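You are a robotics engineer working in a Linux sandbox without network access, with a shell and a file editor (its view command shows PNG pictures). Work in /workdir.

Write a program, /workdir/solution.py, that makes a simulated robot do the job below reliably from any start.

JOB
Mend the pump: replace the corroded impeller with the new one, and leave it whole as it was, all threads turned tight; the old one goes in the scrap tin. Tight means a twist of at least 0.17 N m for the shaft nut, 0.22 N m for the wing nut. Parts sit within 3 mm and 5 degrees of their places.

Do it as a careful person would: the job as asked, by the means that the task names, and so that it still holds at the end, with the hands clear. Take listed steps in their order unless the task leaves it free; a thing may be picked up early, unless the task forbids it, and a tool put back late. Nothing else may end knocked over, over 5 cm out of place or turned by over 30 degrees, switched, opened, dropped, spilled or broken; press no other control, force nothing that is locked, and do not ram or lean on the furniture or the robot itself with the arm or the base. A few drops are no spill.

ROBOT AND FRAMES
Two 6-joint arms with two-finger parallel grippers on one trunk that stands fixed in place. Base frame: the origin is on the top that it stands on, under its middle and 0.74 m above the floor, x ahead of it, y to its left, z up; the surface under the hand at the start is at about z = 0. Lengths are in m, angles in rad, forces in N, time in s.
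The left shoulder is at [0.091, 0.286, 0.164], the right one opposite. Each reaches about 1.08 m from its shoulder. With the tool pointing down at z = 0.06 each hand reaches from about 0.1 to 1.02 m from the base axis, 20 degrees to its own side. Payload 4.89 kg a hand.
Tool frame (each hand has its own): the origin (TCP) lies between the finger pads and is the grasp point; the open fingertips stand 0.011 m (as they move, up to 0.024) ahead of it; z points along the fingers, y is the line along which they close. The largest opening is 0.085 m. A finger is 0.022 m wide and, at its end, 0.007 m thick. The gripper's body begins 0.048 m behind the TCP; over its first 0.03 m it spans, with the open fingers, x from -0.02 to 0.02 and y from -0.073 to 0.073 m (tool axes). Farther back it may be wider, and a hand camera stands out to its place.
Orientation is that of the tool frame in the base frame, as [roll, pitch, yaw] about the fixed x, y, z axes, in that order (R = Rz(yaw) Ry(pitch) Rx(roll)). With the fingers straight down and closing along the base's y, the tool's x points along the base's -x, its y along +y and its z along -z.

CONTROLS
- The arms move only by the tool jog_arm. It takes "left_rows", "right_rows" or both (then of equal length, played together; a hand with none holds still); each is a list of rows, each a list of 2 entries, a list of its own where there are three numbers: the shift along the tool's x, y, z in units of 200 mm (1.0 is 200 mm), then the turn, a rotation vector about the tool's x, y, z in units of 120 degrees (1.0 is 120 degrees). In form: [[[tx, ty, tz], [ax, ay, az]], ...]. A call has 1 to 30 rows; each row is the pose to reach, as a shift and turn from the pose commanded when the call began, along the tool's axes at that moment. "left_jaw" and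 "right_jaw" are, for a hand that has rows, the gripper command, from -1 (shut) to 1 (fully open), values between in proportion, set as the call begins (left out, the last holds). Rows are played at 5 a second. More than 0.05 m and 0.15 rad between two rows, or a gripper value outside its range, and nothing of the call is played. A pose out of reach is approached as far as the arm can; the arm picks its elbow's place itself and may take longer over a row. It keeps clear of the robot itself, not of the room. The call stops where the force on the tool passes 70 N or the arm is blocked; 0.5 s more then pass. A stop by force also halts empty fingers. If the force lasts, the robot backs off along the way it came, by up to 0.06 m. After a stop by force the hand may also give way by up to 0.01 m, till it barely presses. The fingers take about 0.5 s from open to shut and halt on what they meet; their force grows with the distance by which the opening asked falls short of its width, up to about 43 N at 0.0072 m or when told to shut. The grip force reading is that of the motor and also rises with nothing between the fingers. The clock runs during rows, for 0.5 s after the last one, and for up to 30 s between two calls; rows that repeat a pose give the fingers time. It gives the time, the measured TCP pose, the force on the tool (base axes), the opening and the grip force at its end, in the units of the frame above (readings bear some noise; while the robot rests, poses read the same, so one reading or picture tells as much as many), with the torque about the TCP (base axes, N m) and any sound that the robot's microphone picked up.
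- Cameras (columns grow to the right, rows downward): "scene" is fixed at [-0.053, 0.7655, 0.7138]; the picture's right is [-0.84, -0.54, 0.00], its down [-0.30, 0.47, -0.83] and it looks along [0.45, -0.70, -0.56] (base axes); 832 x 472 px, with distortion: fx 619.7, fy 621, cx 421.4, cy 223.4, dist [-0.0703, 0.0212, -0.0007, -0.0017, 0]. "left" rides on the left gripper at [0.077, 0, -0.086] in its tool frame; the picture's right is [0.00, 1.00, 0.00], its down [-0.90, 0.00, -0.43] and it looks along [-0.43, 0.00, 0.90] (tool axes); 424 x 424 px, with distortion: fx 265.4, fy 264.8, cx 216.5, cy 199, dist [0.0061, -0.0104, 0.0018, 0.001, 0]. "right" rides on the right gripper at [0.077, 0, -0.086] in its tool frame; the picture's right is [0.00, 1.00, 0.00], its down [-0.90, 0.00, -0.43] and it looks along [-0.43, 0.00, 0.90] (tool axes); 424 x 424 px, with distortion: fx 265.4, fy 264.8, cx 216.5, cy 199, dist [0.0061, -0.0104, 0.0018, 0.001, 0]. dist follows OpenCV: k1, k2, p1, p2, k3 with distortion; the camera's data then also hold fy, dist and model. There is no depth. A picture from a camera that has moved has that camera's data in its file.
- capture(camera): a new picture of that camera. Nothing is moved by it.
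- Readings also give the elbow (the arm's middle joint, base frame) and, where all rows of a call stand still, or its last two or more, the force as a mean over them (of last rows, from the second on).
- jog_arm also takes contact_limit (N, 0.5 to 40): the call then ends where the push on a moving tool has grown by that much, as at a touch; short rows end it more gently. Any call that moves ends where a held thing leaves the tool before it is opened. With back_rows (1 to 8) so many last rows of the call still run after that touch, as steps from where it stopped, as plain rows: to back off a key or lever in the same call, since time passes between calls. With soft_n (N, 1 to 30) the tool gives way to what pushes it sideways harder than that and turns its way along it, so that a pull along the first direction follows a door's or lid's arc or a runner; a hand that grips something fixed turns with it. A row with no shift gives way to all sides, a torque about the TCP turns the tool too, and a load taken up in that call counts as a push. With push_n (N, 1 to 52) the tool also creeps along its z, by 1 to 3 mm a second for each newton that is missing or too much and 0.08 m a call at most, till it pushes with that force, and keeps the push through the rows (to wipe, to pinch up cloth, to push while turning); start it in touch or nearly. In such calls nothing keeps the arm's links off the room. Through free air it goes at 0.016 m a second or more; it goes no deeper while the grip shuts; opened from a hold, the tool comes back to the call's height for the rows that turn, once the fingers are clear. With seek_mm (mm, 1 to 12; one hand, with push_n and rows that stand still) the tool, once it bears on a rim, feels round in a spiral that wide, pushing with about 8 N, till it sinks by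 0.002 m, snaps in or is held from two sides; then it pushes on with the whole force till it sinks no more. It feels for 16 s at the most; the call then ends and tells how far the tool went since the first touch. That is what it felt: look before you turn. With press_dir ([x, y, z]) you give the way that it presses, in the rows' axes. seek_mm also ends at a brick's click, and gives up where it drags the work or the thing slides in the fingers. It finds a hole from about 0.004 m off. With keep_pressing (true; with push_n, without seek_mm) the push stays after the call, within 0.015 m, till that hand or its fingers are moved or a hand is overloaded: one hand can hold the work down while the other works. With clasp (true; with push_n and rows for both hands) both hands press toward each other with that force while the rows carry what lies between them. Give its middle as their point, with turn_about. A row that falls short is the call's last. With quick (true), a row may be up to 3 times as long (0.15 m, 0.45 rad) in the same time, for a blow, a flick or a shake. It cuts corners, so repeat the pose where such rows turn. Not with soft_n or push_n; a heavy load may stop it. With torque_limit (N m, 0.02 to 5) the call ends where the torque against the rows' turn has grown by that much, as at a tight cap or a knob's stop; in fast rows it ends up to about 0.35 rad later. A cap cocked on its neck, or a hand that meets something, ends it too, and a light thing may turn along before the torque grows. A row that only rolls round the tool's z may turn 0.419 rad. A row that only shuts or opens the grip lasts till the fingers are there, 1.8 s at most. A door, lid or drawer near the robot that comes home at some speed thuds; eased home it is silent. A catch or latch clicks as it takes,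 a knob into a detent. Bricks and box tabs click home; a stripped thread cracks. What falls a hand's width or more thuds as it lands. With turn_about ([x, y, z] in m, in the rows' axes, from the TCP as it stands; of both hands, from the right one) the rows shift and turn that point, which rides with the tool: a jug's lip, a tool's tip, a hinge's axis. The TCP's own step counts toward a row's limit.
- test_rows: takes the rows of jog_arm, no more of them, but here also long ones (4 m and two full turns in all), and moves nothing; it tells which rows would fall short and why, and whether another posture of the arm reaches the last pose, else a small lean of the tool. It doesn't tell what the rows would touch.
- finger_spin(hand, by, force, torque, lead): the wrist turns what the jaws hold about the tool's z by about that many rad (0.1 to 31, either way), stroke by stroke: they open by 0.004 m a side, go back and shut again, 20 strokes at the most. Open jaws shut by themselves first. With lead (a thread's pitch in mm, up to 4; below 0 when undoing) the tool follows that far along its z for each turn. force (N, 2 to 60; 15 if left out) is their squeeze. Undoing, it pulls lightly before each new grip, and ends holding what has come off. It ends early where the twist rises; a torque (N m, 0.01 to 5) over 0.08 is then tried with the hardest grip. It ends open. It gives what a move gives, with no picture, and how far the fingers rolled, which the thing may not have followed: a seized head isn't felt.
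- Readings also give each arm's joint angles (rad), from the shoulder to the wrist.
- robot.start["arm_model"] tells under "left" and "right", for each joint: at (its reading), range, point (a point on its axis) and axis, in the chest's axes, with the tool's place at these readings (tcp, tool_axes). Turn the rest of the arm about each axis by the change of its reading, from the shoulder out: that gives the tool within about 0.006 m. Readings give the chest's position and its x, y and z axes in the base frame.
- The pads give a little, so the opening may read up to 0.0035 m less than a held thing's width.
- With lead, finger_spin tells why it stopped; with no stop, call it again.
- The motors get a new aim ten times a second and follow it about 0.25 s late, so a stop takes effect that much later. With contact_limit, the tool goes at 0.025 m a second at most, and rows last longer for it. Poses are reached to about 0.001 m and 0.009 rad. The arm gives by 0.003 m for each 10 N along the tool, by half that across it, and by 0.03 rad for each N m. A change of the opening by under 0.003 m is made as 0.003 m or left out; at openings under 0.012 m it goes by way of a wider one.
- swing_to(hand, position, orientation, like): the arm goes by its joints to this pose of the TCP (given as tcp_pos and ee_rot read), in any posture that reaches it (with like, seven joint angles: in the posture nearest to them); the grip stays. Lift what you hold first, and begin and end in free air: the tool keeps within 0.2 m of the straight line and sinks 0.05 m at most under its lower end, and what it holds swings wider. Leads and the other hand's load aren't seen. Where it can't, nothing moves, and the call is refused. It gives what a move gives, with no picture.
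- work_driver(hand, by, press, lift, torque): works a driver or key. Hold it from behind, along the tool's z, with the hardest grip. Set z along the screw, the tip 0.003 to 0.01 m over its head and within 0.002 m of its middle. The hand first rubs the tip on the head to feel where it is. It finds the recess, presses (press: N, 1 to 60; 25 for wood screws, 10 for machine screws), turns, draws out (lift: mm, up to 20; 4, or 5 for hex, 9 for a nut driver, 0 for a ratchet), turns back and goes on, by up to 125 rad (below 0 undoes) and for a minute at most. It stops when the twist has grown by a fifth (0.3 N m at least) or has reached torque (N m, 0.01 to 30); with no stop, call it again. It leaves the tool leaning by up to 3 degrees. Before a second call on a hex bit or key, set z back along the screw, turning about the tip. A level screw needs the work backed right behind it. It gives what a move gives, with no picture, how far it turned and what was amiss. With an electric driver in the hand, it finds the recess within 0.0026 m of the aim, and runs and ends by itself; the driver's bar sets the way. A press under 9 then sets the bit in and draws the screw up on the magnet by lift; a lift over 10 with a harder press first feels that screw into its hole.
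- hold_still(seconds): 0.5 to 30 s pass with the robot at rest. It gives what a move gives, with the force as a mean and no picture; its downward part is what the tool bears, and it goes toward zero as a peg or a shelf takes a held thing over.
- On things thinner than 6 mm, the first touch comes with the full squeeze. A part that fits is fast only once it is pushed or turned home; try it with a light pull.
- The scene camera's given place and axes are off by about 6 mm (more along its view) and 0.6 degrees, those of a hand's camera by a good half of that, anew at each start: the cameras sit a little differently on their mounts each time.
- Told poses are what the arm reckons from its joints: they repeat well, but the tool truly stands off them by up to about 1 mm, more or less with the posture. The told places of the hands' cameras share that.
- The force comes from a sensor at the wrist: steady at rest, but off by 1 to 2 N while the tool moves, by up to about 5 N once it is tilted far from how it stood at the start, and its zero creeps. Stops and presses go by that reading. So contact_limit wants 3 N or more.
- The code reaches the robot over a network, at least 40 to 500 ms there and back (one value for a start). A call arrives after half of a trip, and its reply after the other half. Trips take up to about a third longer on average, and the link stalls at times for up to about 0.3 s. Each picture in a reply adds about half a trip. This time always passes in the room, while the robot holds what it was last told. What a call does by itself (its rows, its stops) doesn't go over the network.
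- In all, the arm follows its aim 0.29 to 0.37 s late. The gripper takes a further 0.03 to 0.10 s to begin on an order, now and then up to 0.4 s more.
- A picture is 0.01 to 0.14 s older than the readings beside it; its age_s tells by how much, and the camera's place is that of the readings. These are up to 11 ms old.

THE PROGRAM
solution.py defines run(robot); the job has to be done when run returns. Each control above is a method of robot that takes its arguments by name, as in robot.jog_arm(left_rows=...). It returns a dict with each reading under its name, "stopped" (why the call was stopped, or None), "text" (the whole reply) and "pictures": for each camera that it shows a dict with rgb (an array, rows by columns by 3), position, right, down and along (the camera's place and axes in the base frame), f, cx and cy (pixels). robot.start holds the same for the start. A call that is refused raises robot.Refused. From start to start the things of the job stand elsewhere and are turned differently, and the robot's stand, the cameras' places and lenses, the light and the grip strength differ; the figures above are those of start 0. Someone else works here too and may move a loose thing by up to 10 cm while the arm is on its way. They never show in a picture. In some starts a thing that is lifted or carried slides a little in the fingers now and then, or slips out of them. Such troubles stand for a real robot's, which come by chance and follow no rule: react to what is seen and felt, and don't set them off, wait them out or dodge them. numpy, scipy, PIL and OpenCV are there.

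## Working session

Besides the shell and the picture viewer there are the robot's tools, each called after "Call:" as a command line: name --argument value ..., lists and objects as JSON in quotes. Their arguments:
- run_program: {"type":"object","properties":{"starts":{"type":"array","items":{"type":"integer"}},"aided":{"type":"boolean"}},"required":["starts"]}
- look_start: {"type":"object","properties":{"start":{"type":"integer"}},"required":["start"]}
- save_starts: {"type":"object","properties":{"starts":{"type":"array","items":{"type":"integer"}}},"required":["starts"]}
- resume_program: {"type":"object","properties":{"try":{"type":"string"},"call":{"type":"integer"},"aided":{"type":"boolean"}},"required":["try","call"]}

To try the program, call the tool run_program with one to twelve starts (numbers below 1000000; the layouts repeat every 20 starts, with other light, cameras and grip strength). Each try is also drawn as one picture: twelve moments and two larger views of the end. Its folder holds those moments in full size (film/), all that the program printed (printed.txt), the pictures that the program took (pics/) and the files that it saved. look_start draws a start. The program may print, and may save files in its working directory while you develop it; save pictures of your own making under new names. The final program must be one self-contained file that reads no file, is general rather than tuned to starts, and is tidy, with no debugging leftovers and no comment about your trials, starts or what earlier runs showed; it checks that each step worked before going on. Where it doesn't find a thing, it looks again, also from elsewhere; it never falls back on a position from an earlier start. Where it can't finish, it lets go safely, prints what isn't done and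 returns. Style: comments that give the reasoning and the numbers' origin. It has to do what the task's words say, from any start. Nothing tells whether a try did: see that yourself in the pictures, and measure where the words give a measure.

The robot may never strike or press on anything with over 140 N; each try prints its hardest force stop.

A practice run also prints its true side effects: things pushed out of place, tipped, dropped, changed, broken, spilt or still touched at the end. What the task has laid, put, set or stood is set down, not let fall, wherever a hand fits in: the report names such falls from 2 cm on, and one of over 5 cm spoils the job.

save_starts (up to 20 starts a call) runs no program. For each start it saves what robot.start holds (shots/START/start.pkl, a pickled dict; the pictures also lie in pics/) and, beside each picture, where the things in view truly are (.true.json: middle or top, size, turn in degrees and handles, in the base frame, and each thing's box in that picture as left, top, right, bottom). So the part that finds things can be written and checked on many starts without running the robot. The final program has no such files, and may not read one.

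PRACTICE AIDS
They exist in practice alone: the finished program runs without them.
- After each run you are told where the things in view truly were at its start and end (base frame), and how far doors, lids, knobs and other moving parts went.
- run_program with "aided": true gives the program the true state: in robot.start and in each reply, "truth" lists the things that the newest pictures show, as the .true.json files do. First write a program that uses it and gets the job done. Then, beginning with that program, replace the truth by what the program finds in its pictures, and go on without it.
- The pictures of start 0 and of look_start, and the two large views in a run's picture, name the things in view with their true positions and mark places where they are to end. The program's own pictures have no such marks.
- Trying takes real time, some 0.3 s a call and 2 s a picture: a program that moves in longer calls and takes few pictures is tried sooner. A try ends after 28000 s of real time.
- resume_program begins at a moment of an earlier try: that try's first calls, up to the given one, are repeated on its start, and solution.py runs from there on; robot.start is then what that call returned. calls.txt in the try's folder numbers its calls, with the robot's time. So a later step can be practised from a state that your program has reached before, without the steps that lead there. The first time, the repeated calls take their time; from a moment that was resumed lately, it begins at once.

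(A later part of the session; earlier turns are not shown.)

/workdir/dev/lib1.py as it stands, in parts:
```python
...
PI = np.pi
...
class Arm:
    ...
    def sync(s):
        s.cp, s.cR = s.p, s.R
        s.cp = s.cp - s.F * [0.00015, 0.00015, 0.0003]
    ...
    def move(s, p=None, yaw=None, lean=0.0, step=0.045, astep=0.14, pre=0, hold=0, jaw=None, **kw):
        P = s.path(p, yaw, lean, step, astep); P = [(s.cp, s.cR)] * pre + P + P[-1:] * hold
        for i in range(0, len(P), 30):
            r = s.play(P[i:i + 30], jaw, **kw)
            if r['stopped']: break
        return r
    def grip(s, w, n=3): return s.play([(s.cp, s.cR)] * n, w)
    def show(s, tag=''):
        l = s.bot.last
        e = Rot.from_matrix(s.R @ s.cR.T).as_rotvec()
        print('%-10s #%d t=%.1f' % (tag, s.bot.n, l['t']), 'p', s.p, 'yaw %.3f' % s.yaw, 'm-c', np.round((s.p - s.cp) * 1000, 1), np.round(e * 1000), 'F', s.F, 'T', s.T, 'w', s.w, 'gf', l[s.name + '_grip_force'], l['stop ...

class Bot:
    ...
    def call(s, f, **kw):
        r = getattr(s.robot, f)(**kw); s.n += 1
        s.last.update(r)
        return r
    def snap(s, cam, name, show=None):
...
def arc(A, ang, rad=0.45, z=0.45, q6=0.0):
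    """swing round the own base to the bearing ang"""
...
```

View /workdir/tmp/m1.png

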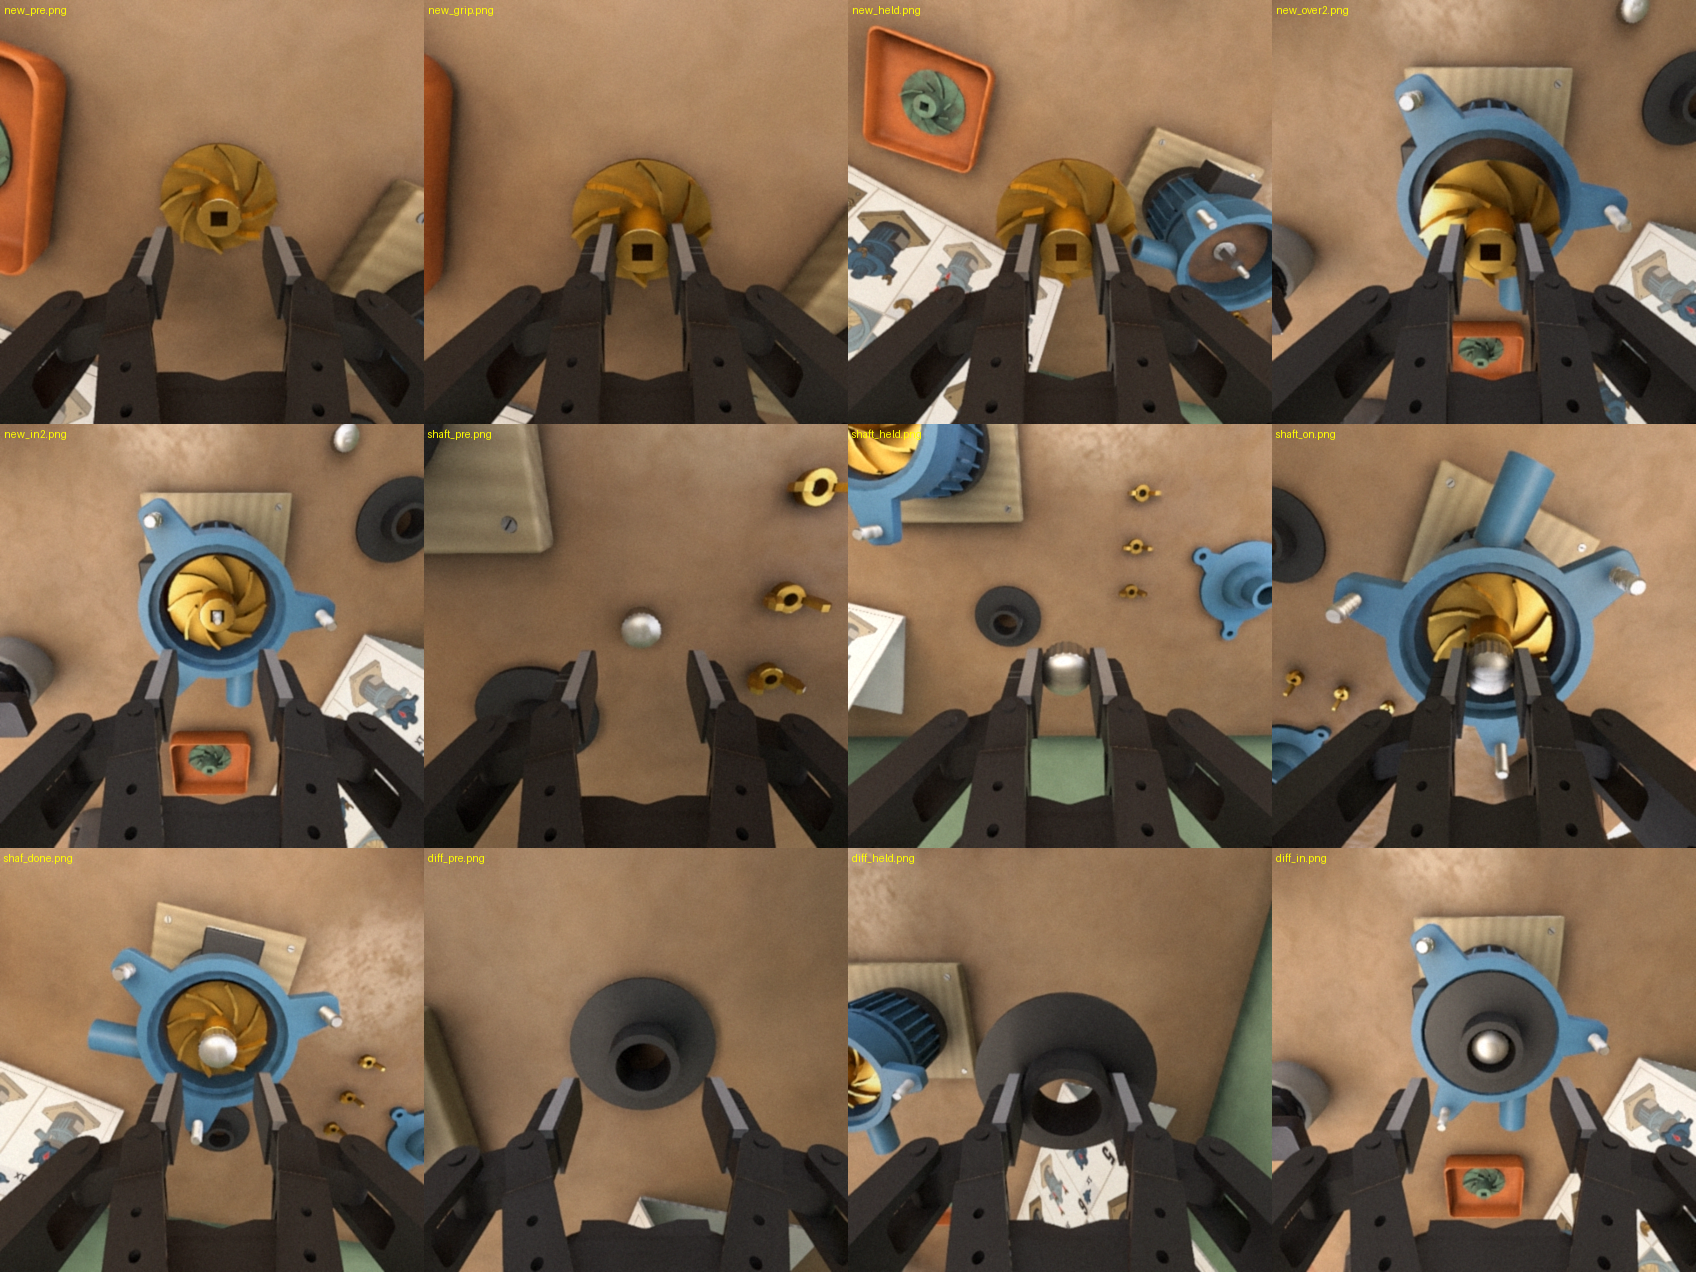

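View /workdir/tmp/m2.png

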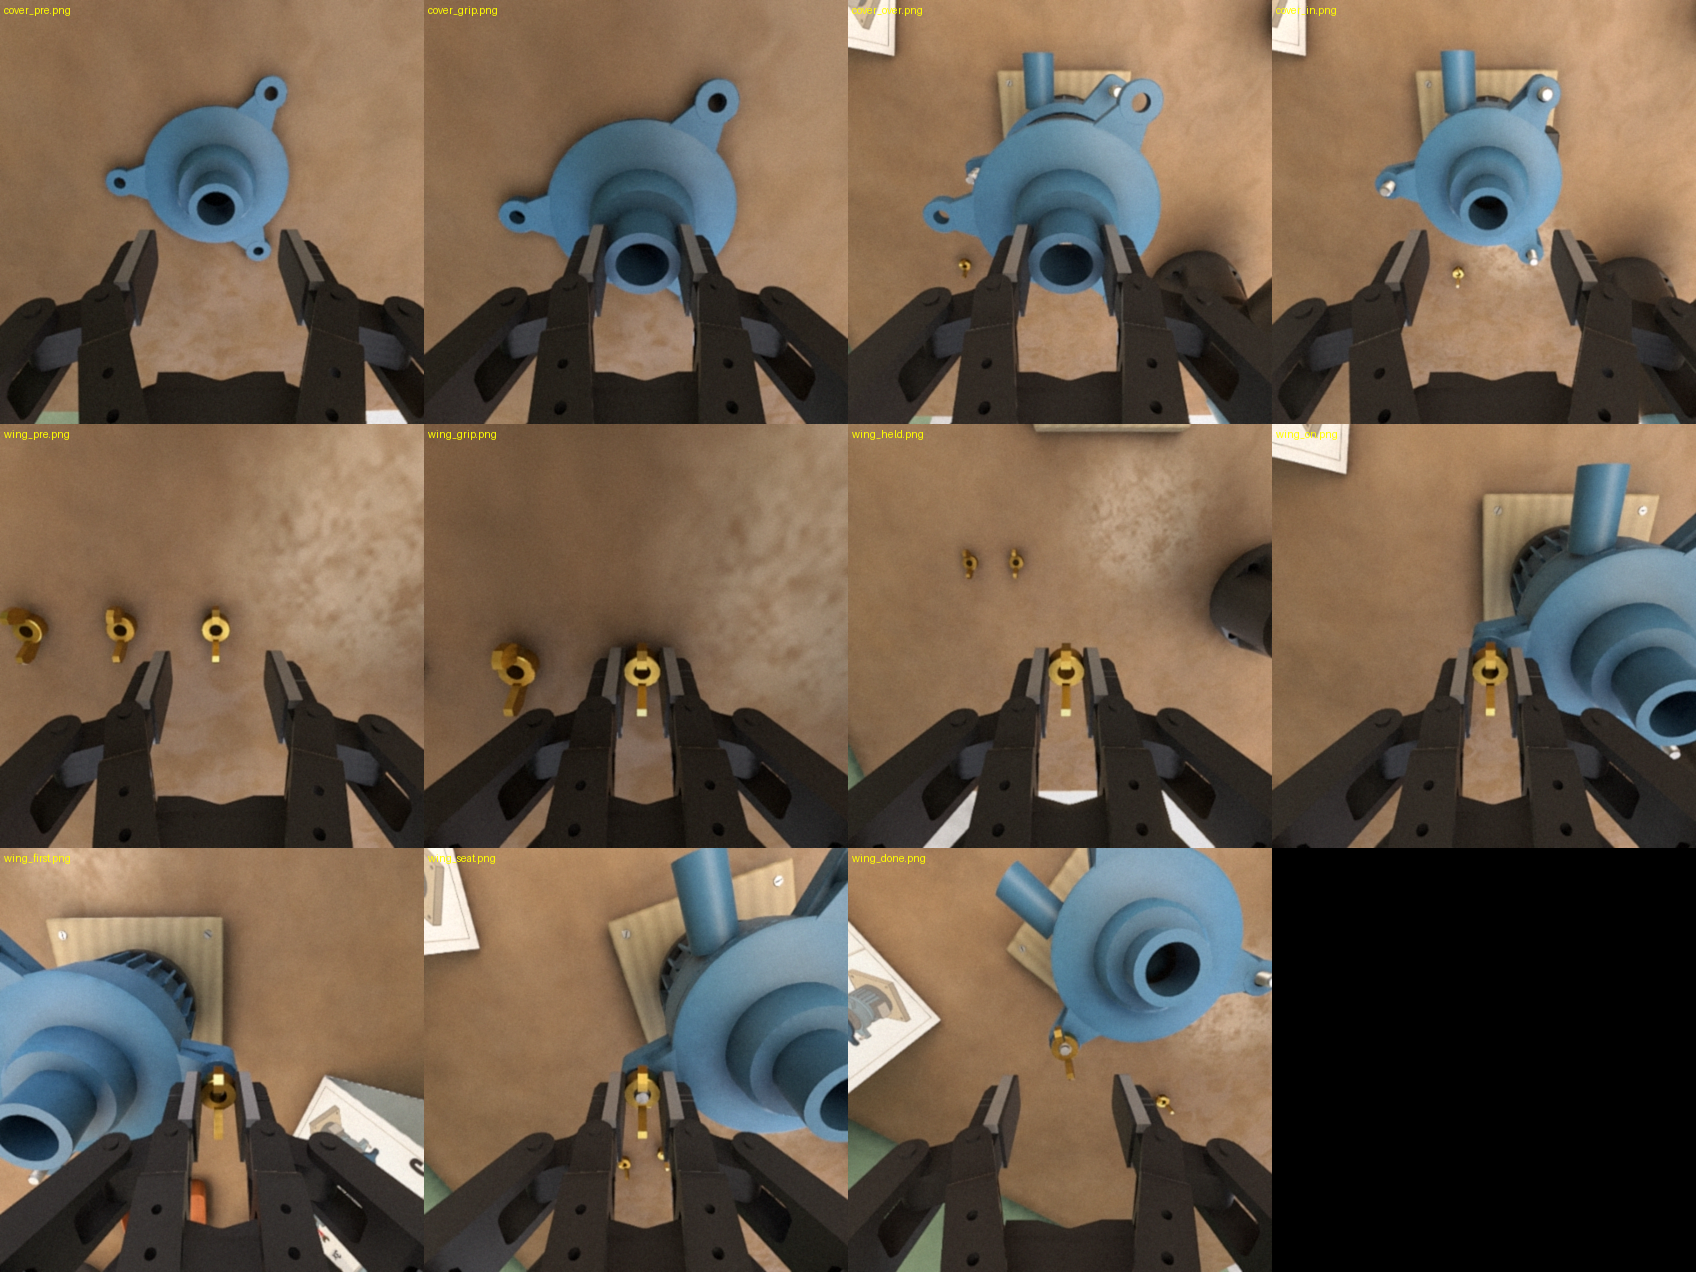

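```bash
cd /workdir && cat > dev/e10.py <<'EOF'
CAM = 'left'
def ty(b, n):
    r = b.call('capture', camera=CAM)
    ts = [t for t in r['truth'] if t['name'] == 'wing nut']
    ts.sort(key=lambda t: np.linalg.norm(np.array(t['centre'][:2]) - n))
    print('      nut', ts[0]['centre'], ts[0]['yaw'], ts[0]['tilt'])
def run(robot):
    b = Bot(robot); A = b.L
    ns = sorted([t['centre'] for t in robot.start['truth'] if t['name'] == 'wing nut'])
    c = np.round(np.mean(ns, 0)[:2], 2)
    arc(b.Rr, np.radians(-125), 0.42, 0.5)
    A.move([c[0], c[1], 0.30], 0)
    for i, a in enumerate([0, 2 * PI / 3, -2 * PI / 3]):
        n = c + 0.074 * np.array([np.cos(a), np.sin(a)])
        A.move([*n, 0.24], PI / 2, jaw=0.02, astep=0.3, quick=True)
        if i == 0:
            A.move([*n, 0.18], step=0.002, contact_limit=3); A.show('find hub') if False else None
            A.show('down')
        z = 0.2005
        A.move([*n, z], step=0.02, hold=1); A.grip(0, 4); A.show('face'); b.snap(CAM, 'face%d' % i)
        if i == 0:
            for k in range(16):
                A.move(None, A.yaw + 0.05, hold=2); A.show('loosen')
                if k % 4 == 3: ty(b, n)
            for k in range(70):
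                A.move(None, A.yaw - 0.05, hold=2); A.show('tighten')
                if k % 4 == 3: ty(b, n)
                if abs(A.T[2]) > 1.5 or 'crack' in b.last['text']: break
            ty(b, n)
        elif i == 1:
            A.move(None, A.yaw + 1.2); A.show('loose'); ty(b, n)
            for lim in (0.1, 0.1, 0.1):
                A.move(None, A.yaw - 1.5, astep=0.05, torque_limit=lim); A.show('lim'); ty(b, n)
                A.grip(0, 4); A.show('rest')
        else:
            A.move(None, A.yaw + 1.2); A.show('loose'); ty(b, n)
            A.grip(0.02)
            A.move(None, A.yaw + 0.2)
            A.grip(0); A.show('askew'); ty(b, n)
            r = b.call('finger_spin', hand='left', by=2.0, force=40, torque=0.3, lead=1.25); print(r['text']); A.sync(); A.show('spin'); ty(b, n)
        A.grip(0.02); A.move([*n, 0.25])
EOF
cat dev/lib1.py dev/e10.py > solution.py
```

```text
(no output)
```

Call:
run_program --starts '[0]' --aided true

```text
start 0: the program ran to its end; ended at 164 s after 127 calls; force stops 0; side effects: none; picture: runs/011_start0/film.png
truly, at the start (base frame, m): new impeller middle [0.264, -0.03, 0.013], turned 110.0 degrees; pump cover middle [0.304, 0.15, 0.181], turned -90.0 degrees; wing nut middle [0.364, 0.15, 0.174], turned -90.0 degrees; wing nut middle [0.253, 0.214, 0.174], turned -90.0 degrees; wing nut middle [0.253, 0.086, 0.174], turned -90.0 degrees; scrap tin top [0.28, -0.195, 0.004], turned -90.0 degrees; leaflet middle [0.531, -0.176, 0.133], turned -106.0 degrees
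truly, at the end (base frame, m): new impeller middle [0.264, -0.03, 0.013], turned 110.0 degrees; pump cover middle [0.305, 0.15, 0.181], turned -90.0 degrees; wing nut middle [0.364, 0.15, 0.174], turned -159.0 degrees; wing nut middle [0.253, 0.214, 0.174], turned -75.0 degrees; wing nut middle [0.253, 0.086, 0.174], turned -90.0 degrees; scrap tin top [0.28, -0.195, 0.004], turned -90.0 degrees; scrap tin middle [0.28, -0.195, 0.015], turned -90.0 degrees; leaflet middle [0.531, -0.176, 0.133], turned -106.0 degrees
1  0.1  0.3] [-1. -1.  4.] F [-0.5  0.5  1.5] T [-0.05 -0.08 -0.02] w 0.004 gf 39.4 
lim        #109 t=131.1 p [0.2532 0.2133 0.2008] yaw 1.833 m-c [-0.   0.1  0.4] [0. 0. 0.] F [-0.3  0.4  1.4] T [-0.02  0.   -0.1 ] w 0.004 gf 38.9 stopped in row 3 (left hand): the torque grew by the amount asked; the commanded pose is now the measured one
      nut [0.253, 0.214, 0.174] -75.0 0
rest       #111 t=132.7 p [0.2532 0.2133 0.2008] yaw 1.833 m-c [-0.   0.1  0.4] [-0.  1.  3.] F [-0.1  0.6  0.4] T [-0.11 -0.07 -0.02] w 0.004 gf 38.7 
face       #116 t=139.5 p [0.253  0.0863 0.2012] yaw 1.571 m-c [0.  0.4 0.7] [ 0.  2. -0.] F [-0.7  1.7  2.2] T [-0.08 -0.07  0.09] w 0.004 gf 38.8 
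   TEXT ['left hand out of reach, approached as far as the arm can: row 7 (row 7: joint 6 at its end (1 is at the shoulder); short by 0.001 m and 0.122 rad)']
loose      #118 t=141.8 p [0.2529 0.0863 0.2013] yaw 2.376 m-c [-1.  -0.6 -0. ] [0. 0. 0.] F [-6.7 -4.3 -0.1] T [-0.11 -0.06 -0.04] w 0.004 gf 38.6 
      nut [0.253, 0.086, 0.174] -44.0 0
   TEXT ['left hand out of reach, approached as far as the arm can: row 1 (row 1: joint 6 at its end (1 is at the shoulder); short by 0.0 m and 0.105 rad)']
askew      #122 t=146.2 p [0.2532 0.0862 0.2015] yaw 2.378 m-c [-0.7 -0.4 -0. ] [-1.  1. -2.] F [-2.4 -2.7  0.4] T [-0.04  0.01 -0.01] w 0.004 gf 39.4 
      nut [0.253, 0.086, 0.174] -44.0 0
t: 161.1
left_tcp_pos: [0.2531, 0.086, 0.2011]
left_ee_rot: [3.14, -0.002, -1.566]
left_ft_force: [-0.2, 0.5, 0.1]
left_mean force: [-0.16, 0.3, 0.16]
left_wrist_torque: [-0.06, -0.05, 0.0]
left_gripper_width: 0.0128
left_grip_force: 0.0
left_joint angles: [0.691, -0.255, 0.0, 2.169, 1.913, 1.569, 2.267]
left_elbow: [-0.0269, 0.4829, 0.5749]
right_tcp_pos: [-0.1804, -0.764, 0.4995]
right_ee_rot: [3.14, 0.002, 0.635]
right_ft_force: [0.5, -0.1, 0.2]
right_mean force: [0.33, -0.13, 0.08]
right_wrist_torque: [0.02, 0.07, 0.0]
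right_gripper_width: 0.0851
right_grip_force: 0.2
right_joint angles: [-2.506, -0.147, 0.0, 1.304, 1.161, 1.569, 0.0]
right_elbow: [0.1138, -0.3891, 0.5851]
chest position: [-0.0, 0.0, 0.164]
chest axes: [[1.0, 0.0, 0.0], [0.0, 1.0, 0.0], [0.0, 0.0, 1.0]]
fingers rolled: 0.942
strokes: 2
stopped: the twist at the wrist rose to the torque asked for
spin       #124 t=161.1 p [0.2531 0.086  0.2011] yaw 1.576 m-c [-0.   0.1  0. ] [0. 0. 0.] F [-0.2  0.5  0.1] T [-0.06 -0.05  0.  ] w 0.0128 gf 0.0 the twist at the wrist rose to the torque asked for
      nut [0.253, 0.086, 0.174] -90.0 0
```

```bash
cd /workdir && sed -e 's/p \[.*\] yaw/yaw/' runs/011_start0/printed.txt | head -n 135 | cut -c1-170
```

```text
down       #4 t=15.1 yaw 1.567 m-c [-0.   0.   0.4] [0. 0. 0.] F [-0.3  0.   1.2] T [-0.01 -0.06 -0.01] w 0.0203 gf 0.1 stopped in row 29 (left hand): the force on the to
face       #6 t=17.9 yaw 1.567 m-c [ 0.1 -0.2  0.3] [4. 4. 2.] F [-1.4  0.2  0.5] T [-0.06  0.   -0.01] w 0.004 gf 39.6 
loosen     #8 t=19.4 yaw 1.617 m-c [ 0.1 -0.2  0.3] [3. 4. 2.] F [-0.7 -0.5  0.1] T [ 0.07 -0.12 -0.08] w 0.004 gf 38.9 
loosen     #9 t=20.6 yaw 1.667 m-c [ 0.1 -0.2  0.3] [3. 4. 2.] F [ 0.  -0.5  0.6] T [ 0.08 -0.01 -0.09] w 0.004 gf 38.8 
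loosen     #10 t=21.9 yaw 1.717 m-c [ 0.1 -0.2  0.3] [3. 4. 4.] F [-0.1 -0.4  0.7] T [ 0.06 -0.04 -0.09] w 0.004 gf 39.1 
loosen     #11 t=23.2 yaw 1.767 m-c [ 0.1 -0.2  0.3] [2. 4. 2.] F [ 0.5 -0.1  0.1] T [ 0.03  0.02 -0.07] w 0.004 gf 38.9 
      nut [0.364, 0.15, 0.174] -79.0 0
loosen     #13 t=24.6 yaw 1.817 m-c [ 0.1 -0.2  0.4] [3. 4. 0.] F [ 0.1 -0.3  0.5] T [ 0.05  0.   -0.04] w 0.004 gf 39.1 
loosen     #14 t=25.9 yaw 1.867 m-c [ 0.1 -0.2  0.4] [3. 5. 5.] F [ 0.1 -0.1  0.5] T [ 0.02 -0.01 -0.04] w 0.004 gf 38.9 
loosen     #15 t=27.1 yaw 1.917 m-c [ 0.1 -0.2  0.4] [3. 3. 0.] F [-0.2  0.4  0.6] T [-0.04 -0.05 -0.03] w 0.004 gf 39.1 
loosen     #16 t=28.4 yaw 1.967 m-c [ 0.1 -0.2  0.4] [2. 3. 6.] F [-0.1 -0.5 -0.2] T [ 0.08 -0.03 -0.03] w 0.004 gf 39.5 
      nut [0.364, 0.15, 0.174] -67.0 0
loosen     #18 t=29.8 yaw 2.017 m-c [ 0.1 -0.2  0.4] [3. 3. 3.] F [-0.1  0.   0.5] T [ 0.   -0.02 -0.05] w 0.004 gf 39.4 
loosen     #19 t=31.1 yaw 2.067 m-c [ 0.1 -0.2  0.4] [2. 3. 4.] F [-0.1 -0.1  0.4] T [ 0.02 -0.02 -0.03] w 0.004 gf 38.5 
loosen     #20 t=32.3 yaw 2.117 m-c [ 0.1 -0.2  0.4] [2. 3. 3.] F [ 0.2 -0.1 -0.1] T [ 0.02  0.01 -0.03] w 0.004 gf 39.5 
loosen     #21 t=33.6 yaw 2.167 m-c [ 0.1 -0.2  0.4] [2. 3. 1.] F [ 0.3 -0.2  0.2] T [ 0.04  0.02 -0.02] w 0.004 gf 38.9 
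      nut [0.364, 0.15, 0.174] -56.0 0
loosen     #23 t=35.0 yaw 2.217 m-c [ 0.1 -0.2  0.4] [2. 4. 4.] F [ 0.2 -0.4  0.5] T [ 0.05  0.01 -0.04] w 0.004 gf 39.3 
loosen     #24 t=36.3 yaw 2.267 m-c [ 0.1 -0.1  0.4] [1. 3. 0.] F [ 0.2 -0.4  0.5] T [ 0.07  0.03 -0.03] w 0.004 gf 39.3 
loosen     #25 t=37.6 yaw 2.317 m-c [ 0.1 -0.1  0.4] [0. 4. 5.] F [ 0.2 -0.3  1. ] T [ 0.06  0.   -0.02] w 0.004 gf 39.1 
loosen     #26 t=38.8 yaw 2.367 m-c [ 0.1 -0.1  0.5] [2. 4. 0.] F [ 0.5  0.2 -0.2] T [-0.03  0.02 -0.05] w 0.004 gf 39.8 
      nut [0.364, 0.15, 0.174] -44.0 0
tighten    #28 t=40.3 yaw 2.317 m-c [ 0.1 -0.1  0.4] [2. 4. 7.] F [-0.1 -0.2  0.3] T [ 0.04 -0.03  0.02] w 0.004 gf 39.2 
tighten    #29 t=41.5 yaw 2.267 m-c [ 0.1 -0.1  0.4] [2. 4. 3.] F [ 0.  -0.5  0. ] T [ 0.06 -0.02  0.01] w 0.004 gf 39.3 
tighten    #30 t=42.8 yaw 2.217 m-c [ 0.1 -0.2  0.4] [2. 4. 7.] F [ 0.2 -0.2  0.1] T [0.02 0.01 0.03] w 0.004 gf 39.3 
tighten    #31 t=44.1 yaw 2.167 m-c [ 0.1 -0.2  0.4] [2. 4. 3.] F [ 0.  -0.6  0.3] T [ 0.08 -0.01  0.02] w 0.004 gf 39.1 
      nut [0.364, 0.15, 0.174] -56.0 0
tighten    #33 t=45.5 yaw 2.117 m-c [ 0.1 -0.2  0.4] [1. 4. 6.] F [ 0.3 -0.2  0.6] T [0.01 0.03 0.02] w 0.004 gf 39.2 
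tighten    #34 t=46.8 yaw 2.067 m-c [ 0.1 -0.2  0.4] [2. 3. 5.] F [ 0.  -0.9  0.2] T [0.11 0.   0.03] w 0.004 gf 39.2 
tighten    #35 t=48.0 yaw 2.017 m-c [ 0.1 -0.2  0.4] [3. 3. 1.] F [-0.4 -0.7  0.3] T [ 0.08 -0.08  0.02] w 0.004 gf 39.0 
tighten    #36 t=49.3 yaw 1.967 m-c [ 0.1 -0.2  0.4] [2. 3. 7.] F [-0.1  0.1 -0.4] T [-0.02 -0.02  0.03] w 0.004 gf 38.7 
      nut [0.364, 0.15, 0.174] -67.0 0
tighten    #38 t=50.7 yaw 1.917 m-c [ 0.1 -0.2  0.4] [2. 3. 5.] F [0.1 0.3 0.2] T [-0.06  0.01  0.03] w 0.004 gf 39.4 
tighten    #39 t=52.0 yaw 1.867 m-c [ 0.1 -0.2  0.4] [3. 3. 8.] F [ 0.1 -0.1  0. ] T [ 0.01 -0.01  0.01] w 0.004 gf 39.3 
tighten    #40 t=53.3 yaw 1.817 m-c [ 0.1 -0.2  0.3] [3. 2. 4.] F [ 0.1 -0.5 -0.5] T [0.08 0.01 0.03] w 0.004 gf 39.0 
tighten    #41 t=54.5 yaw 1.767 m-c [ 0.1 -0.2  0.3] [4. 2. 9.] F [ 0.3 -0.6  0.2] T [0.08 0.03 0.05] w 0.004 gf 39.4 
      nut [0.364, 0.15, 0.174] -78.0 0
tighten    #43 t=55.9 yaw 1.717 m-c [ 0.1 -0.2  0.3] [4. 2. 8.] F [0.4 0.2 0.2] T [-0.03  0.05  0.06] w 0.004 gf 39.4 
tighten    #44 t=57.2 yaw 1.667 m-c [ 0.  -0.2  0.3] [4. 2. 4.] F [-0.3 -0.6 -0.1] T [ 0.06 -0.04  0.03] w 0.004 gf 39.2 
tighten    #45 t=58.5 yaw 1.617 m-c [ 0.  -0.2  0.3] [5. 2. 8.] F [-0.4 -0.6  0.4] T [ 0.04 -0.07  0.08] w 0.004 gf 39.4 
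tighten    #46 t=59.8 yaw 1.567 m-c [ 0.  -0.2  0.3] [ 5.  2. 10.] F [-0.5 -0.6  0.4] T [ 0.08 -0.09  0.08] w 0.004 gf 39.3 
      nut [0.364, 0.15, 0.174] -89.0 0
tighten    #48 t=61.2 yaw 1.517 m-c [ 0.  -0.2  0.3] [5. 1. 9.] F [0.3 0.2 0.4] T [-0.08  0.03  0.12] w 0.004 gf 39.0 
tighten    #49 t=62.4 yaw 1.467 m-c [ 0.  -0.2  0.3] [5. 1. 8.] F [-0.6 -0.4  0.2] T [ 0.03 -0.08  0.13] w 0.004 gf 39.6 
tighten    #50 t=63.7 yaw 1.417 m-c [ 0.  -0.2  0.3] [ 5.  1. 10.] F [-0.4 -0.3  0. ] T [-0.14 -0.07  0.16] w 0.004 gf 39.1 
tighten    #51 t=65.0 yaw 1.367 m-c [ 0.  -0.2  0.3] [4. 1. 8.] F [-0.5  0.5  0.7] T [-0.03 -0.02  0.27] w 0.004 gf 39.6 
      nut [0.364, 0.15, 0.174] -101.0 0
tighten    #53 t=66.4 yaw 1.317 m-c [ 0.  -0.2  0.3] [ 3.  1. 12.] F [ 0.  -0.1  0. ] T [-0.23  0.05  0.26] w 0.004 gf 39.4 
tighten    #54 t=67.7 yaw 1.267 m-c [ 0.  -0.2  0.3] [ 4.  0. 16.] F [-1.2  0.1  0.5] T [-0.06 -0.05  0.35] w 0.004 gf 39.4 
tighten    #55 t=68.9 yaw 1.217 m-c [ 0.  -0.2  0.3] [ 4.  0. 12.] F [ 0.  -1.2 -0.2] T [ 0.27 -0.1   0.34] w 0.0045 gf 39.0 
tighten    #56 t=70.2 yaw 1.167 m-c [ 0.  -0.2  0.3] [ 4. -0. 20.] F [-1.1 -1.1  0.3] T [ 0.33 -0.18  0.41] w 0.0045 gf 38.7 
      nut [0.364, 0.15, 0.174] -111.0 0
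tighten    #58 t=71.6 yaw 1.117 m-c [ 0.  -0.2  0.3] [ 3.  2. 20.] F [-0.8 -1.1  0.4] T [ 0.35 -0.1   0.47] w 0.0045 gf 39.4 
tighten    #59 t=72.9 yaw 1.067 m-c [ 0.  -0.2  0.3] [ 3.  2. 24.] F [ 0.8 -1.2  0.1] T [-0.11  0.09  0.46] w 0.0045 gf 39.5 
tighten    #60 t=74.1 yaw 1.017 m-c [ 0.  -0.2  0.3] [ 4.  2. 24.] F [-0.3 -0.9  0.9] T [ 0.27 -0.11  0.6 ] w 0.0045 gf 39.2 
tighten    #61 t=75.4 yaw 0.967 m-c [ 0.  -0.2  0.3] [ 2.  3. 26.] F [-0.7 -1.8  0.4] T [ 0.13 -0.06  0.61] w 0.0045 gf 39.5 
      nut [0.364, 0.15, 0.174] -122.0 0
tighten    #63 t=76.8 yaw 0.917 m-c [ 0.1 -0.2  0.3] [ 3.  4. 27.] F [-0.2  0.   1.4] T [-0.18  0.13  0.76] w 0.0045 gf 39.6 
tighten    #64 t=78.1 yaw 0.867 m-c [ 0.  -0.1  0.3] [ 2.  2. 29.] F [-0.5 -1.   0.3] T [ 0.01 -0.1   0.83] w 0.0048 gf 40.0 
tighten    #65 t=79.4 yaw 0.817 m-c [ 0.1 -0.1  0.3] [ 2.  3. 32.] F [-1.   0.2  2.7] T [-0.14  0.11  0.88] w 0.0056 gf 40.1 
tighten    #66 t=80.7 yaw 0.767 m-c [0.1 0.  0.3] [ 1.  1. 35.] F [ 0.1 -0.9 -0.1] T [-0.13  0.02  0.88] w 0.0061 gf 40.9 
      nut [0.364, 0.15, 0.174] -129.0 0
tighten    #68 t=82.0 yaw 0.717 m-c [0.1 0.  0.3] [-0.  3. 32.] F [ 0.2 -0.9 -0.6] T [-0.09  0.09  0.92] w 0.0067 gf 41.3 
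tighten    #69 t=83.3 yaw 0.667 m-c [0.2 0.1 0.3] [-0.  3. 35.] F [-0.3 -0.5  0.6] T [0.07 0.02 1.  ] w 0.0072 gf 42.4 
tighten    #70 t=84.6 yaw 0.617 m-c [0.3 0.2 0.3] [-2.  1. 33.] F [-0.1 -0.8  0.4] T [ 0.22 -0.12  0.96] w 0.008 gf 42.8 
tighten    #71 t=85.9 yaw 0.567 m-c [0.3 0.3 0.3] [-2.  1. 39.] F [ 0.2 -1.   0.3] T [-0.08 -0.01  0.92] w 0.0083 gf 42.7 
      nut [0.364, 0.15, 0.174] -134.0 0
tighten    #73 t=87.3 yaw 0.517 m-c [0.4 0.3 0.3] [-2.  1. 37.] F [-0.6 -0.3  1.1] T [-0.21  0.06  0.98] w 0.0088 gf 42.4 
tighten    #74 t=88.6 yaw 0.467 m-c [0.2 0.2 0.3] [-1. -1. 36.] F [3.6 0.2 0. ] T [-0.08  0.02  1.01] w 0.0096 gf 42.8 
tighten    #75 t=89.9 yaw 0.417 m-c [0.2 0.2 0.3] [-1. -1. 42.] F [-2.3 -0.7  3.6] T [ 0.13 -0.13  1.  ] w 0.0099 gf 42.5 
tighten    #76 t=91.2 yaw 0.367 m-c [0.4 0.1 0.3] [ 4.  4. 42.] F [-1.1 -1.1  2.7] T [-0.03 -0.03  0.99] w 0.0109 gf 42.6 
      nut [0.364, 0.15, 0.174] -139.0 0
tighten    #78 t=92.5 yaw 0.317 m-c [0.3 0.1 0.3] [ 3.  1. 40.] F [-2.1 -0.6  4. ] T [ 0.18 -0.09  1.1 ] w 0.0115 gf 42.4 
tighten    #79 t=93.9 yaw 0.267 m-c [0.3 0.1 0.3] [ 3.  1. 44.] F [ 0.2 -0.4  0.4] T [-0.17  0.13  1.14] w 0.012 gf 43.0 
tighten    #80 t=95.2 yaw 0.217 m-c [0.3 0.2 0.2] [ 2. -2. 40.] F [4.7 0.5 0.3] T [-0.15  0.1   1.16] w 0.0128 gf 42.8 
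tighten    #81 t=96.4 yaw 0.167 m-c [0.4 0.2 0.2] [ 2. -2. 43.] F [-1.8 -0.6  4.1] T [ 0.17 -0.1   1.19] w 0.0131 gf 42.7 
      nut [0.364, 0.15, 0.174] -145.0 0
tighten    #83 t=97.8 yaw 0.117 m-c [0.2 0.1 0.2] [ 2. -5. 47.] F [0.8 0.7 0.1] T [ 0.21 -0.33  1.17] w 0.0141 gf 42.6 
tighten    #84 t=99.1 yaw 0.067 m-c [0.3 0.1 0.2] [ 2. -5. 42.] F [-2.   0.4  4.7] T [ 0.04 -0.15  1.23] w 0.0147 gf 42.7 
tighten    #85 t=100.4 yaw 0.017 m-c [0.3 0.2 0.2] [ 1. -5. 50.] F [ 2.5 -2.1  0.3] T [ 0.18 -0.3   1.32] w 0.0152 gf 42.8 
tighten    #86 t=101.6 yaw -0.033 m-c [0.2 0.  0.2] [ 4. -7. 49.] F [1.3 0.2 2.2] T [ 0.19 -0.33  1.35] w 0.016 gf 42.8 
      nut [0.364, 0.15, 0.174] -151.0 0
tighten    #88 t=103.0 yaw -0.083 m-c [0.3 0.1 0.1] [-2.  0. 49.] F [ 1.5 -1.5  0. ] T [ 0.02 -0.05  1.39] w 0.0168 gf 42.4 
tighten    #89 t=104.3 yaw -0.133 m-c [0.5 0.2 0.1] [-0.  0. 50.] F [-0.3 -1.5  1.1] T [0.   0.15 1.33] w 0.0176 gf 42.6 
tighten    #90 t=105.6 yaw -0.183 m-c [0.3 0.1 0.1] [-1. -4. 53.] F [2.1 1.2 2.8] T [-0.06  0.13  1.5 ] w 0.0179 gf 43.3 
tighten    #91 t=106.8 yaw -0.233 m-c [0.4 0.  0.1] [ 7.  1. 57.] F [-1.6 -1.8  1.8] T [ 0.07 -0.22  1.49] w 0.0189 gf 42.9 
      nut [0.364, 0.15, 0.174] -157.0 0
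tighten    #93 t=108.3 yaw -0.283 m-c [0.4 0.  0.1] [ 5. -1. 58.] F [-1.5 -1.3  1. ] T [ 0.09 -0.31  1.56] w 0.0192 gf 43.2 
      nut [0.364, 0.15, 0.174] -158.0 0
face       #99 t=117.1 yaw 1.571 m-c [-0.1 -0.9  0.3] [ 3. -2.  4.] F [2.  1.4 2.5] T [-0.15  0.02  0.05] w 0.004 gf 39.1 
loose      #101 t=119.8 yaw 2.771 m-c [ 0.7 -0.4  0.5] [  2.   0. -37.] F [6.1 0.  0.1] T [-0.09 -0.2  -0.04] w 0.004 gf 39.5 
      nut [0.253, 0.214, 0.174] -24.0 0
lim        #103 t=125.9 yaw 1.882 m-c [0.1 0.1 0.4] [0. 0. 0.] F [0.4 0.6 1.4] T [-0.12 -0.07 -0.06] w 0.004 gf 39.0 stopped in row 18 (left hand): the torque grew by the
      nut [0.253, 0.214, 0.174] -72.0 0
rest       #105 t=127.5 yaw 1.882 m-c [0.1 0.2 0.4] [1. 0. 2.] F [0.1 0.3 1.1] T [-0.03 -0.04 -0.04] w 0.004 gf 38.7 
lim        #106 t=128.5 yaw 1.854 m-c [-0.1  0.1  0.3] [0. 0. 0.] F [-0.9  0.6  1. ] T [-0.08 -0.1  -0.1 ] w 0.004 gf 39.5 stopped in row 3 (left hand): the torque grew b
      nut [0.253, 0.214, 0.174] -74.0 0
rest       #108 t=130.1 yaw 1.854 m-c [-0.1  0.1  0.3] [-1. -1.  4.] F [-0.5  0.5  1.5] T [-0.05 -0.08 -0.02] w 0.004 gf 39.4 
lim        #109 t=131.1 yaw 1.833 m-c [-0.   0.1  0.4] [0. 0. 0.] F [-0.3  0.4  1.4] T [-0.02  0.   -0.1 ] w 0.004 gf 38.9 stopped in row 3 (left hand): the torque grew b
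      nut [0.253, 0.214, 0.174] -75.0 0
rest       #111 t=132.7 yaw 1.833 m-c [-0.   0.1  0.4] [-0.  1.  3.] F [-0.1  0.6  0.4] T [-0.11 -0.07 -0.02] w 0.004 gf 38.7 
face       #116 t=139.5 yaw 1.571 m-c [0.  0.4 0.7] [ 0.  2. -0.] F [-0.7  1.7  2.2] T [-0.08 -0.07  0.09] w 0.004 gf 38.8 
   TEXT ['left hand out of reach, approached as far as the arm can: row 7 (row 7: joint 6 at its end (1 is at the shoulder); short by 0.001 m and 0.122 rad)']
loose      #118 t=141.8 yaw 2.376 m-c [-1.  -0.6 -0. ] [0. 0. 0.] F [-6.7 -4.3 -0.1] T [-0.11 -0.06 -0.04] w 0.004 gf 38.6 
      nut [0.253, 0.086, 0.174] -44.0 0
   TEXT ['left hand out of reach, approached as far as the arm can: row 1 (row 1: joint 6 at its end (1 is at the shoulder); short by 0.0 m and 0.105 rad)']
askew      #122 t=146.2 yaw 2.378 m-c [-0.7 -0.4 -0. ] [-1.  1. -2.] F [-2.4 -2.7  0.4] T [-0.04  0.01 -0.01] w 0.004 gf 39.4 
      nut [0.253, 0.086, 0.174] -44.0 0
t: 161.1
left_tcp_pos: [0.2531, 0.086, 0.2011]
left_ee_rot: [3.14, -0.002, -1.566]
left_ft_force: [-0.2, 0.5, 0.1]
left_mean force: [-0.16, 0.3, 0.16]
left_wrist_torque: [-0.06, -0.05, 0.0]
left_gripper_width: 0.0128
left_grip_force: 0.0
left_joint angles: [0.691, -0.255, 0.0, 2.169, 1.913, 1.569, 2.267]
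left_elbow: [-0.0269, 0.4829, 0.5749]
right_tcp_pos: [-0.1804, -0.764, 0.4995]
right_ee_rot: [3.14, 0.002, 0.635]
right_ft_force: [0.5, -0.1, 0.2]
right_mean force: [0.33, -0.13, 0.08]
right_wrist_torque: [0.02, 0.07, 0.0]
right_gripper_width: 0.0851
right_grip_force: 0.2
right_joint angles: [-2.506, -0.147, 0.0, 1.304, 1.161, 1.569, 0.0]
right_elbow: [0.1138, -0.3891, 0.5851]
chest position: [-0.0, 0.0, 0.164]
chest axes: [[1.0, 0.0, 0.0], [0.0, 1.0, 0.0], [0.0, 0.0, 1.0]]
fingers rolled: 0.942
strokes: 2
stopped: the twist at the wrist rose to the torque asked for
spin       #124 t=161.1 yaw 1.576 m-c [-0.   0.1  0. ] [0. 0. 0.] F [-0.2  0.5  0.1] T [-0.06 -0.05  0.  ] w 0.0128 gf 0.0 the twist at the wrist rose to the torque asked
      nut [0.253, 0.086, 0.174] -90.0 0
```

```bash
cd /workdir && cat > dev/crop.py <<'EOF'
import sys
from PIL import Image, ImageDraw
out, cols, scale = sys.argv[1], int(sys.argv[2]), float(sys.argv[3])
box = [int(v) for v in sys.argv[4].split(',')]
ims = []
for f in sys.argv[5:]:
    im = Image.open(f).convert('RGB').crop(box)
    im = im.resize((int(im.width*scale), int(im.height*scale)), Image.BICUBIC)
    ImageDraw.Draw(im).text((4, 4), '/'.join(f.split('/')[-2:]), fill=(255, 255, 0))
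    ims.append(im)
w = max(i.width for i in ims); h = max(i.height for i in ims)
W = Image.new('RGB', (w*cols, h*((len(ims)+cols-1)//cols)))
for k, im in enumerate(ims): W.paste(im, ((k % cols)*w, (k//cols)*h))
W.save(out)
EOF
python dev/crop.py tmp/m1.png 4 3 150,170,290,330 runs/011_start0/face0.png runs/011_start0/face1.png runs/011_start0/face2.png runs/010_start0/wing_pre.png runs/008_start4/wing0_pre2.png runs/008_start6/wing1_pre2.png runs/008_start7/wing2_pre2.png runs/008_start7/wing0_put.png
python - <<'EOF'
import json, glob, pickle, numpy as np
for s in range(20):
    T={}
    for f in glob.glob('/workdir/shots/%d/pics/*.true.json'%s):
        for t in json.load(open(f))['things']:
            T.setdefault(t['name'],{})[tuple(t.get('centre',t.get('top')))]=t
    def g(n): 
        return [(k[:2], v['yaw']) for k,v in T.get(n,{}).items()][:1]
    c=np.mean([k for k in T['wing nut']],0) if len(T.get('wing nut',{}))==3 else None
    print(s, None if c is None else np.round(c,3), 'imp',g('new impeller'),'tin',g('scrap tin'),'leaf',g('leaflet'), [n for n in T if n not in ('wing nut','new impeller','scrap tin','leaflet','pump cover')])
EOF
```

```text
0 [0.29  0.15  0.174] imp [((0.264, -0.03), 110.0)] tin [((0.28, -0.195), -90.0)] leaf [((0.531, -0.176), -106.0)] []
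1 [0.24  0.05  0.174] imp [((0.191, -0.122), 19.0)] tin [((0.23, -0.295), -90.0)] leaf [((0.452, -0.285), -79.0)] []
2 [0.34  0.1   0.174] imp [((0.203, 0.095), 154.0)] tin [((0.227, -0.069), -75.0)] leaf [((0.59, -0.11), -89.0)] ['diffuser plate', 'shaft nut']
3 [0.29  0.15  0.174] imp [((0.137, -0.023), 155.0)] tin [((0.28, -0.195), -90.0)] leaf [((0.586, -0.143), -95.0)] ['diffuser plate', 'shaft nut']
4 [0.34  0.15  0.174] imp [((0.392, 0.001), -99.0)] tin [((0.33, -0.195), -90.0)] leaf [((0.592, -0.18), -97.0)] ['diffuser plate', 'shaft nut']
5 [0.24  0.1   0.174] imp [((0.203, 0.252), -41.0)] tin [((0.289, -0.088), -35.0)] leaf [((0.504, -0.194), -87.0)] []
6 [0.29  0.1   0.174] imp [((0.316, -0.064), 142.0)] tin [((0.28, -0.245), -90.0)] leaf [((0.544, -0.056), -101.0)] ['diffuser plate', 'shaft nut']
7 [0.29  0.15  0.174] imp [((0.34, 0.016), 142.0)] tin [((0.225, -0.144), -83.0)] leaf [((0.545, -0.054), -79.0)] ['diffuser plate', 'shaft nut']
8 [0.29  0.1   0.174] imp [((0.301, -0.103), -66.0)] tin [((0.151, -0.061), 97.0)] leaf [((0.565, -0.03), -74.0)] ['diffuser plate', 'shaft nut']
9 [0.34  0.15  0.174] imp [((0.498, 0.146), -88.0)] tin [((0.33, -0.195), -90.0)] leaf [((0.573, -0.195), -101.0)] ['diffuser plate', 'shaft nut']
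10 [0.24  0.15  0.174] imp [((0.358, 0.048), 129.0)] tin [((0.212, -0.011), -14.0)] leaf [((0.542, -0.071), -85.0)] ['diffuser plate', 'shaft nut']
11 [0.24  0.2   0.174] imp [((0.019, 0.112), -23.0)] tin [((0.226, -0.023), 179.0)] leaf [((0.475, 0.076), -93.0)] ['diffuser plate', 'shaft nut']
12 [0.19  0.15  0.174] imp [((0.146, -0.009), 173.0)] tin [((0.18, -0.195), -90.0)] leaf [((0.447, -0.17), -79.0)] []
13 [0.29  0.15  0.174] imp [((0.329, -0.003), -165.0)] tin [((0.202, -0.138), 89.0)] leaf [((0.538, -0.07), -99.0)] ['diffuser plate', 'shaft nut']
14 [0.34  0.1   0.174] imp [((0.395, 0.25), -32.0)] tin [((0.291, -0.165), -9.0)] leaf [((0.511, -0.245), -83.0)] ['diffuser plate']
15 [0.29  0.1   0.174] imp [((0.135, -0.048), 169.0)] tin [((0.298, -0.143), 76.0)] leaf [((0.524, -0.223), -81.0)] ['diffuser plate', 'shaft nut']
16 [0.29  0.15  0.174] imp [((0.308, -0.056), -118.0)] tin [((0.28, -0.195), -90.0)] leaf [((0.501, 0.023), -90.0)] []
17 [0.29  0.15  0.174] imp [((0.207, -0.032), -124.0)] tin [((0.28, -0.195), -90.0)] leaf [((0.56, -0.046), -82.0)] ['diffuser plate', 'shaft nut']
18 [0.29  0.15  0.174] imp [((0.112, 0.091), 161.0)] tin [((0.28, -0.195), -90.0)] leaf [((0.533, 0.03), -92.0)] ['diffuser plate', 'shaft nut']
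19 None imp [((0.126, -0.012), 150.0)] tin [] leaf [((0.463, -0.124), -82.0)] []
```

View /workdir/tmp/m1.png

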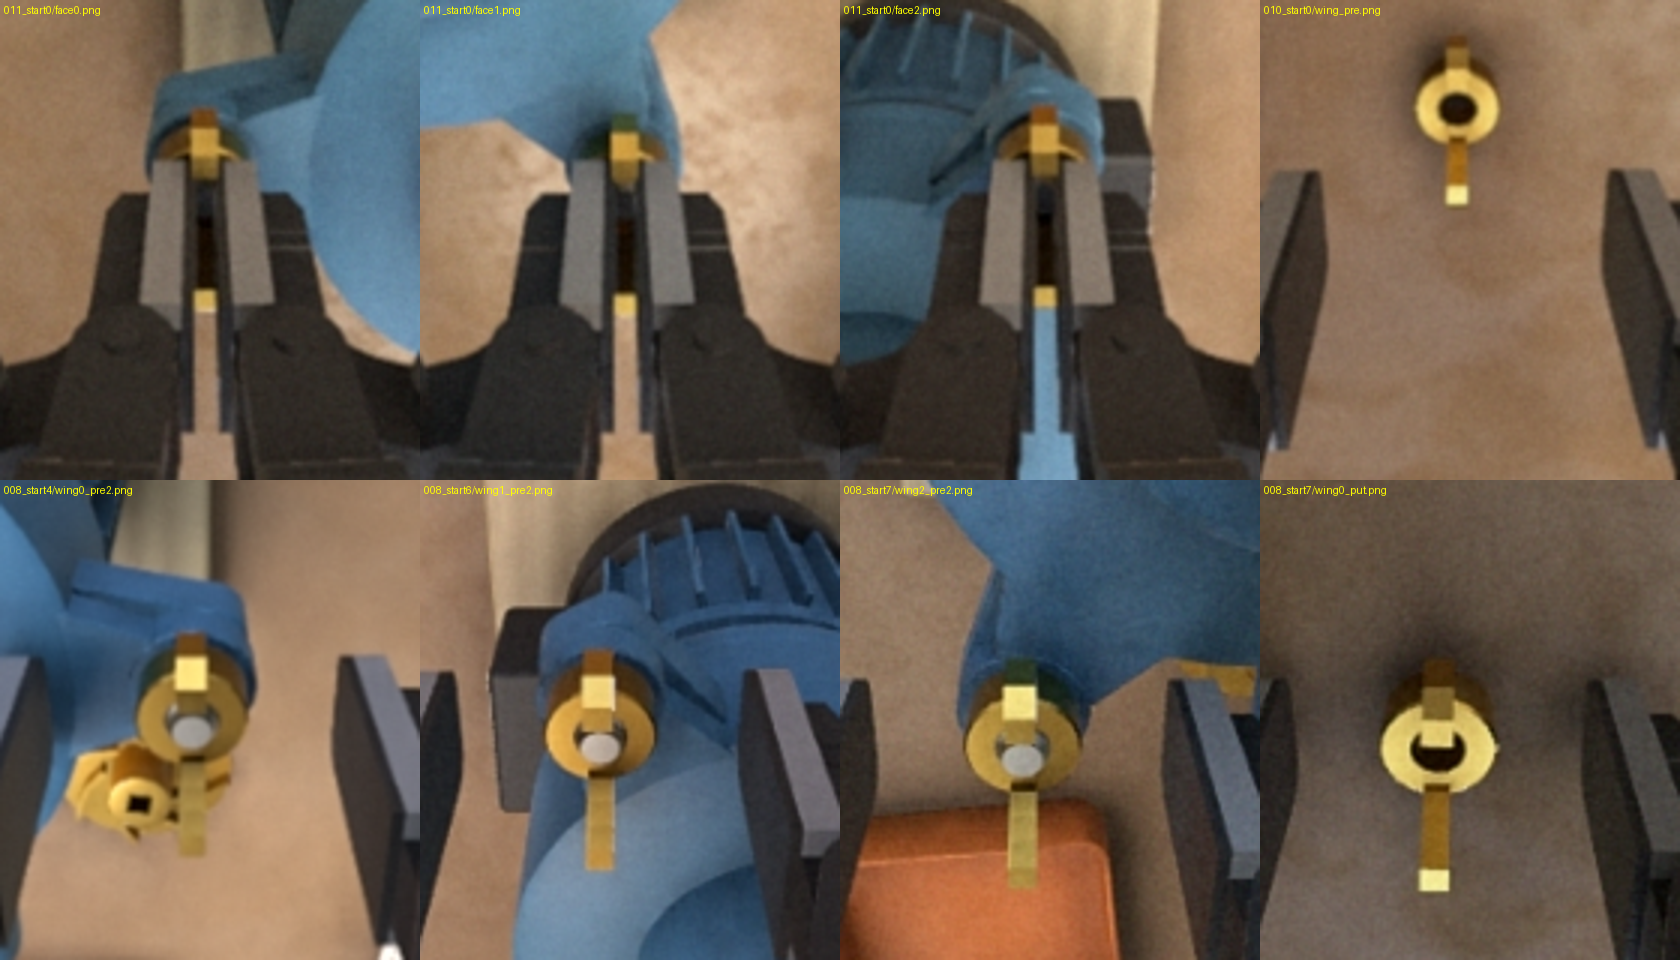

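```bash
cd /workdir && python dev/crop.py tmp/m1.png 2 2.9 70,50,370,320 runs/010_start0/cover_pre.png runs/010_start0/cover_grip.png runs/008_start6/calib1.png runs/008_start7/calib2.png
```

```text
(no output)
```

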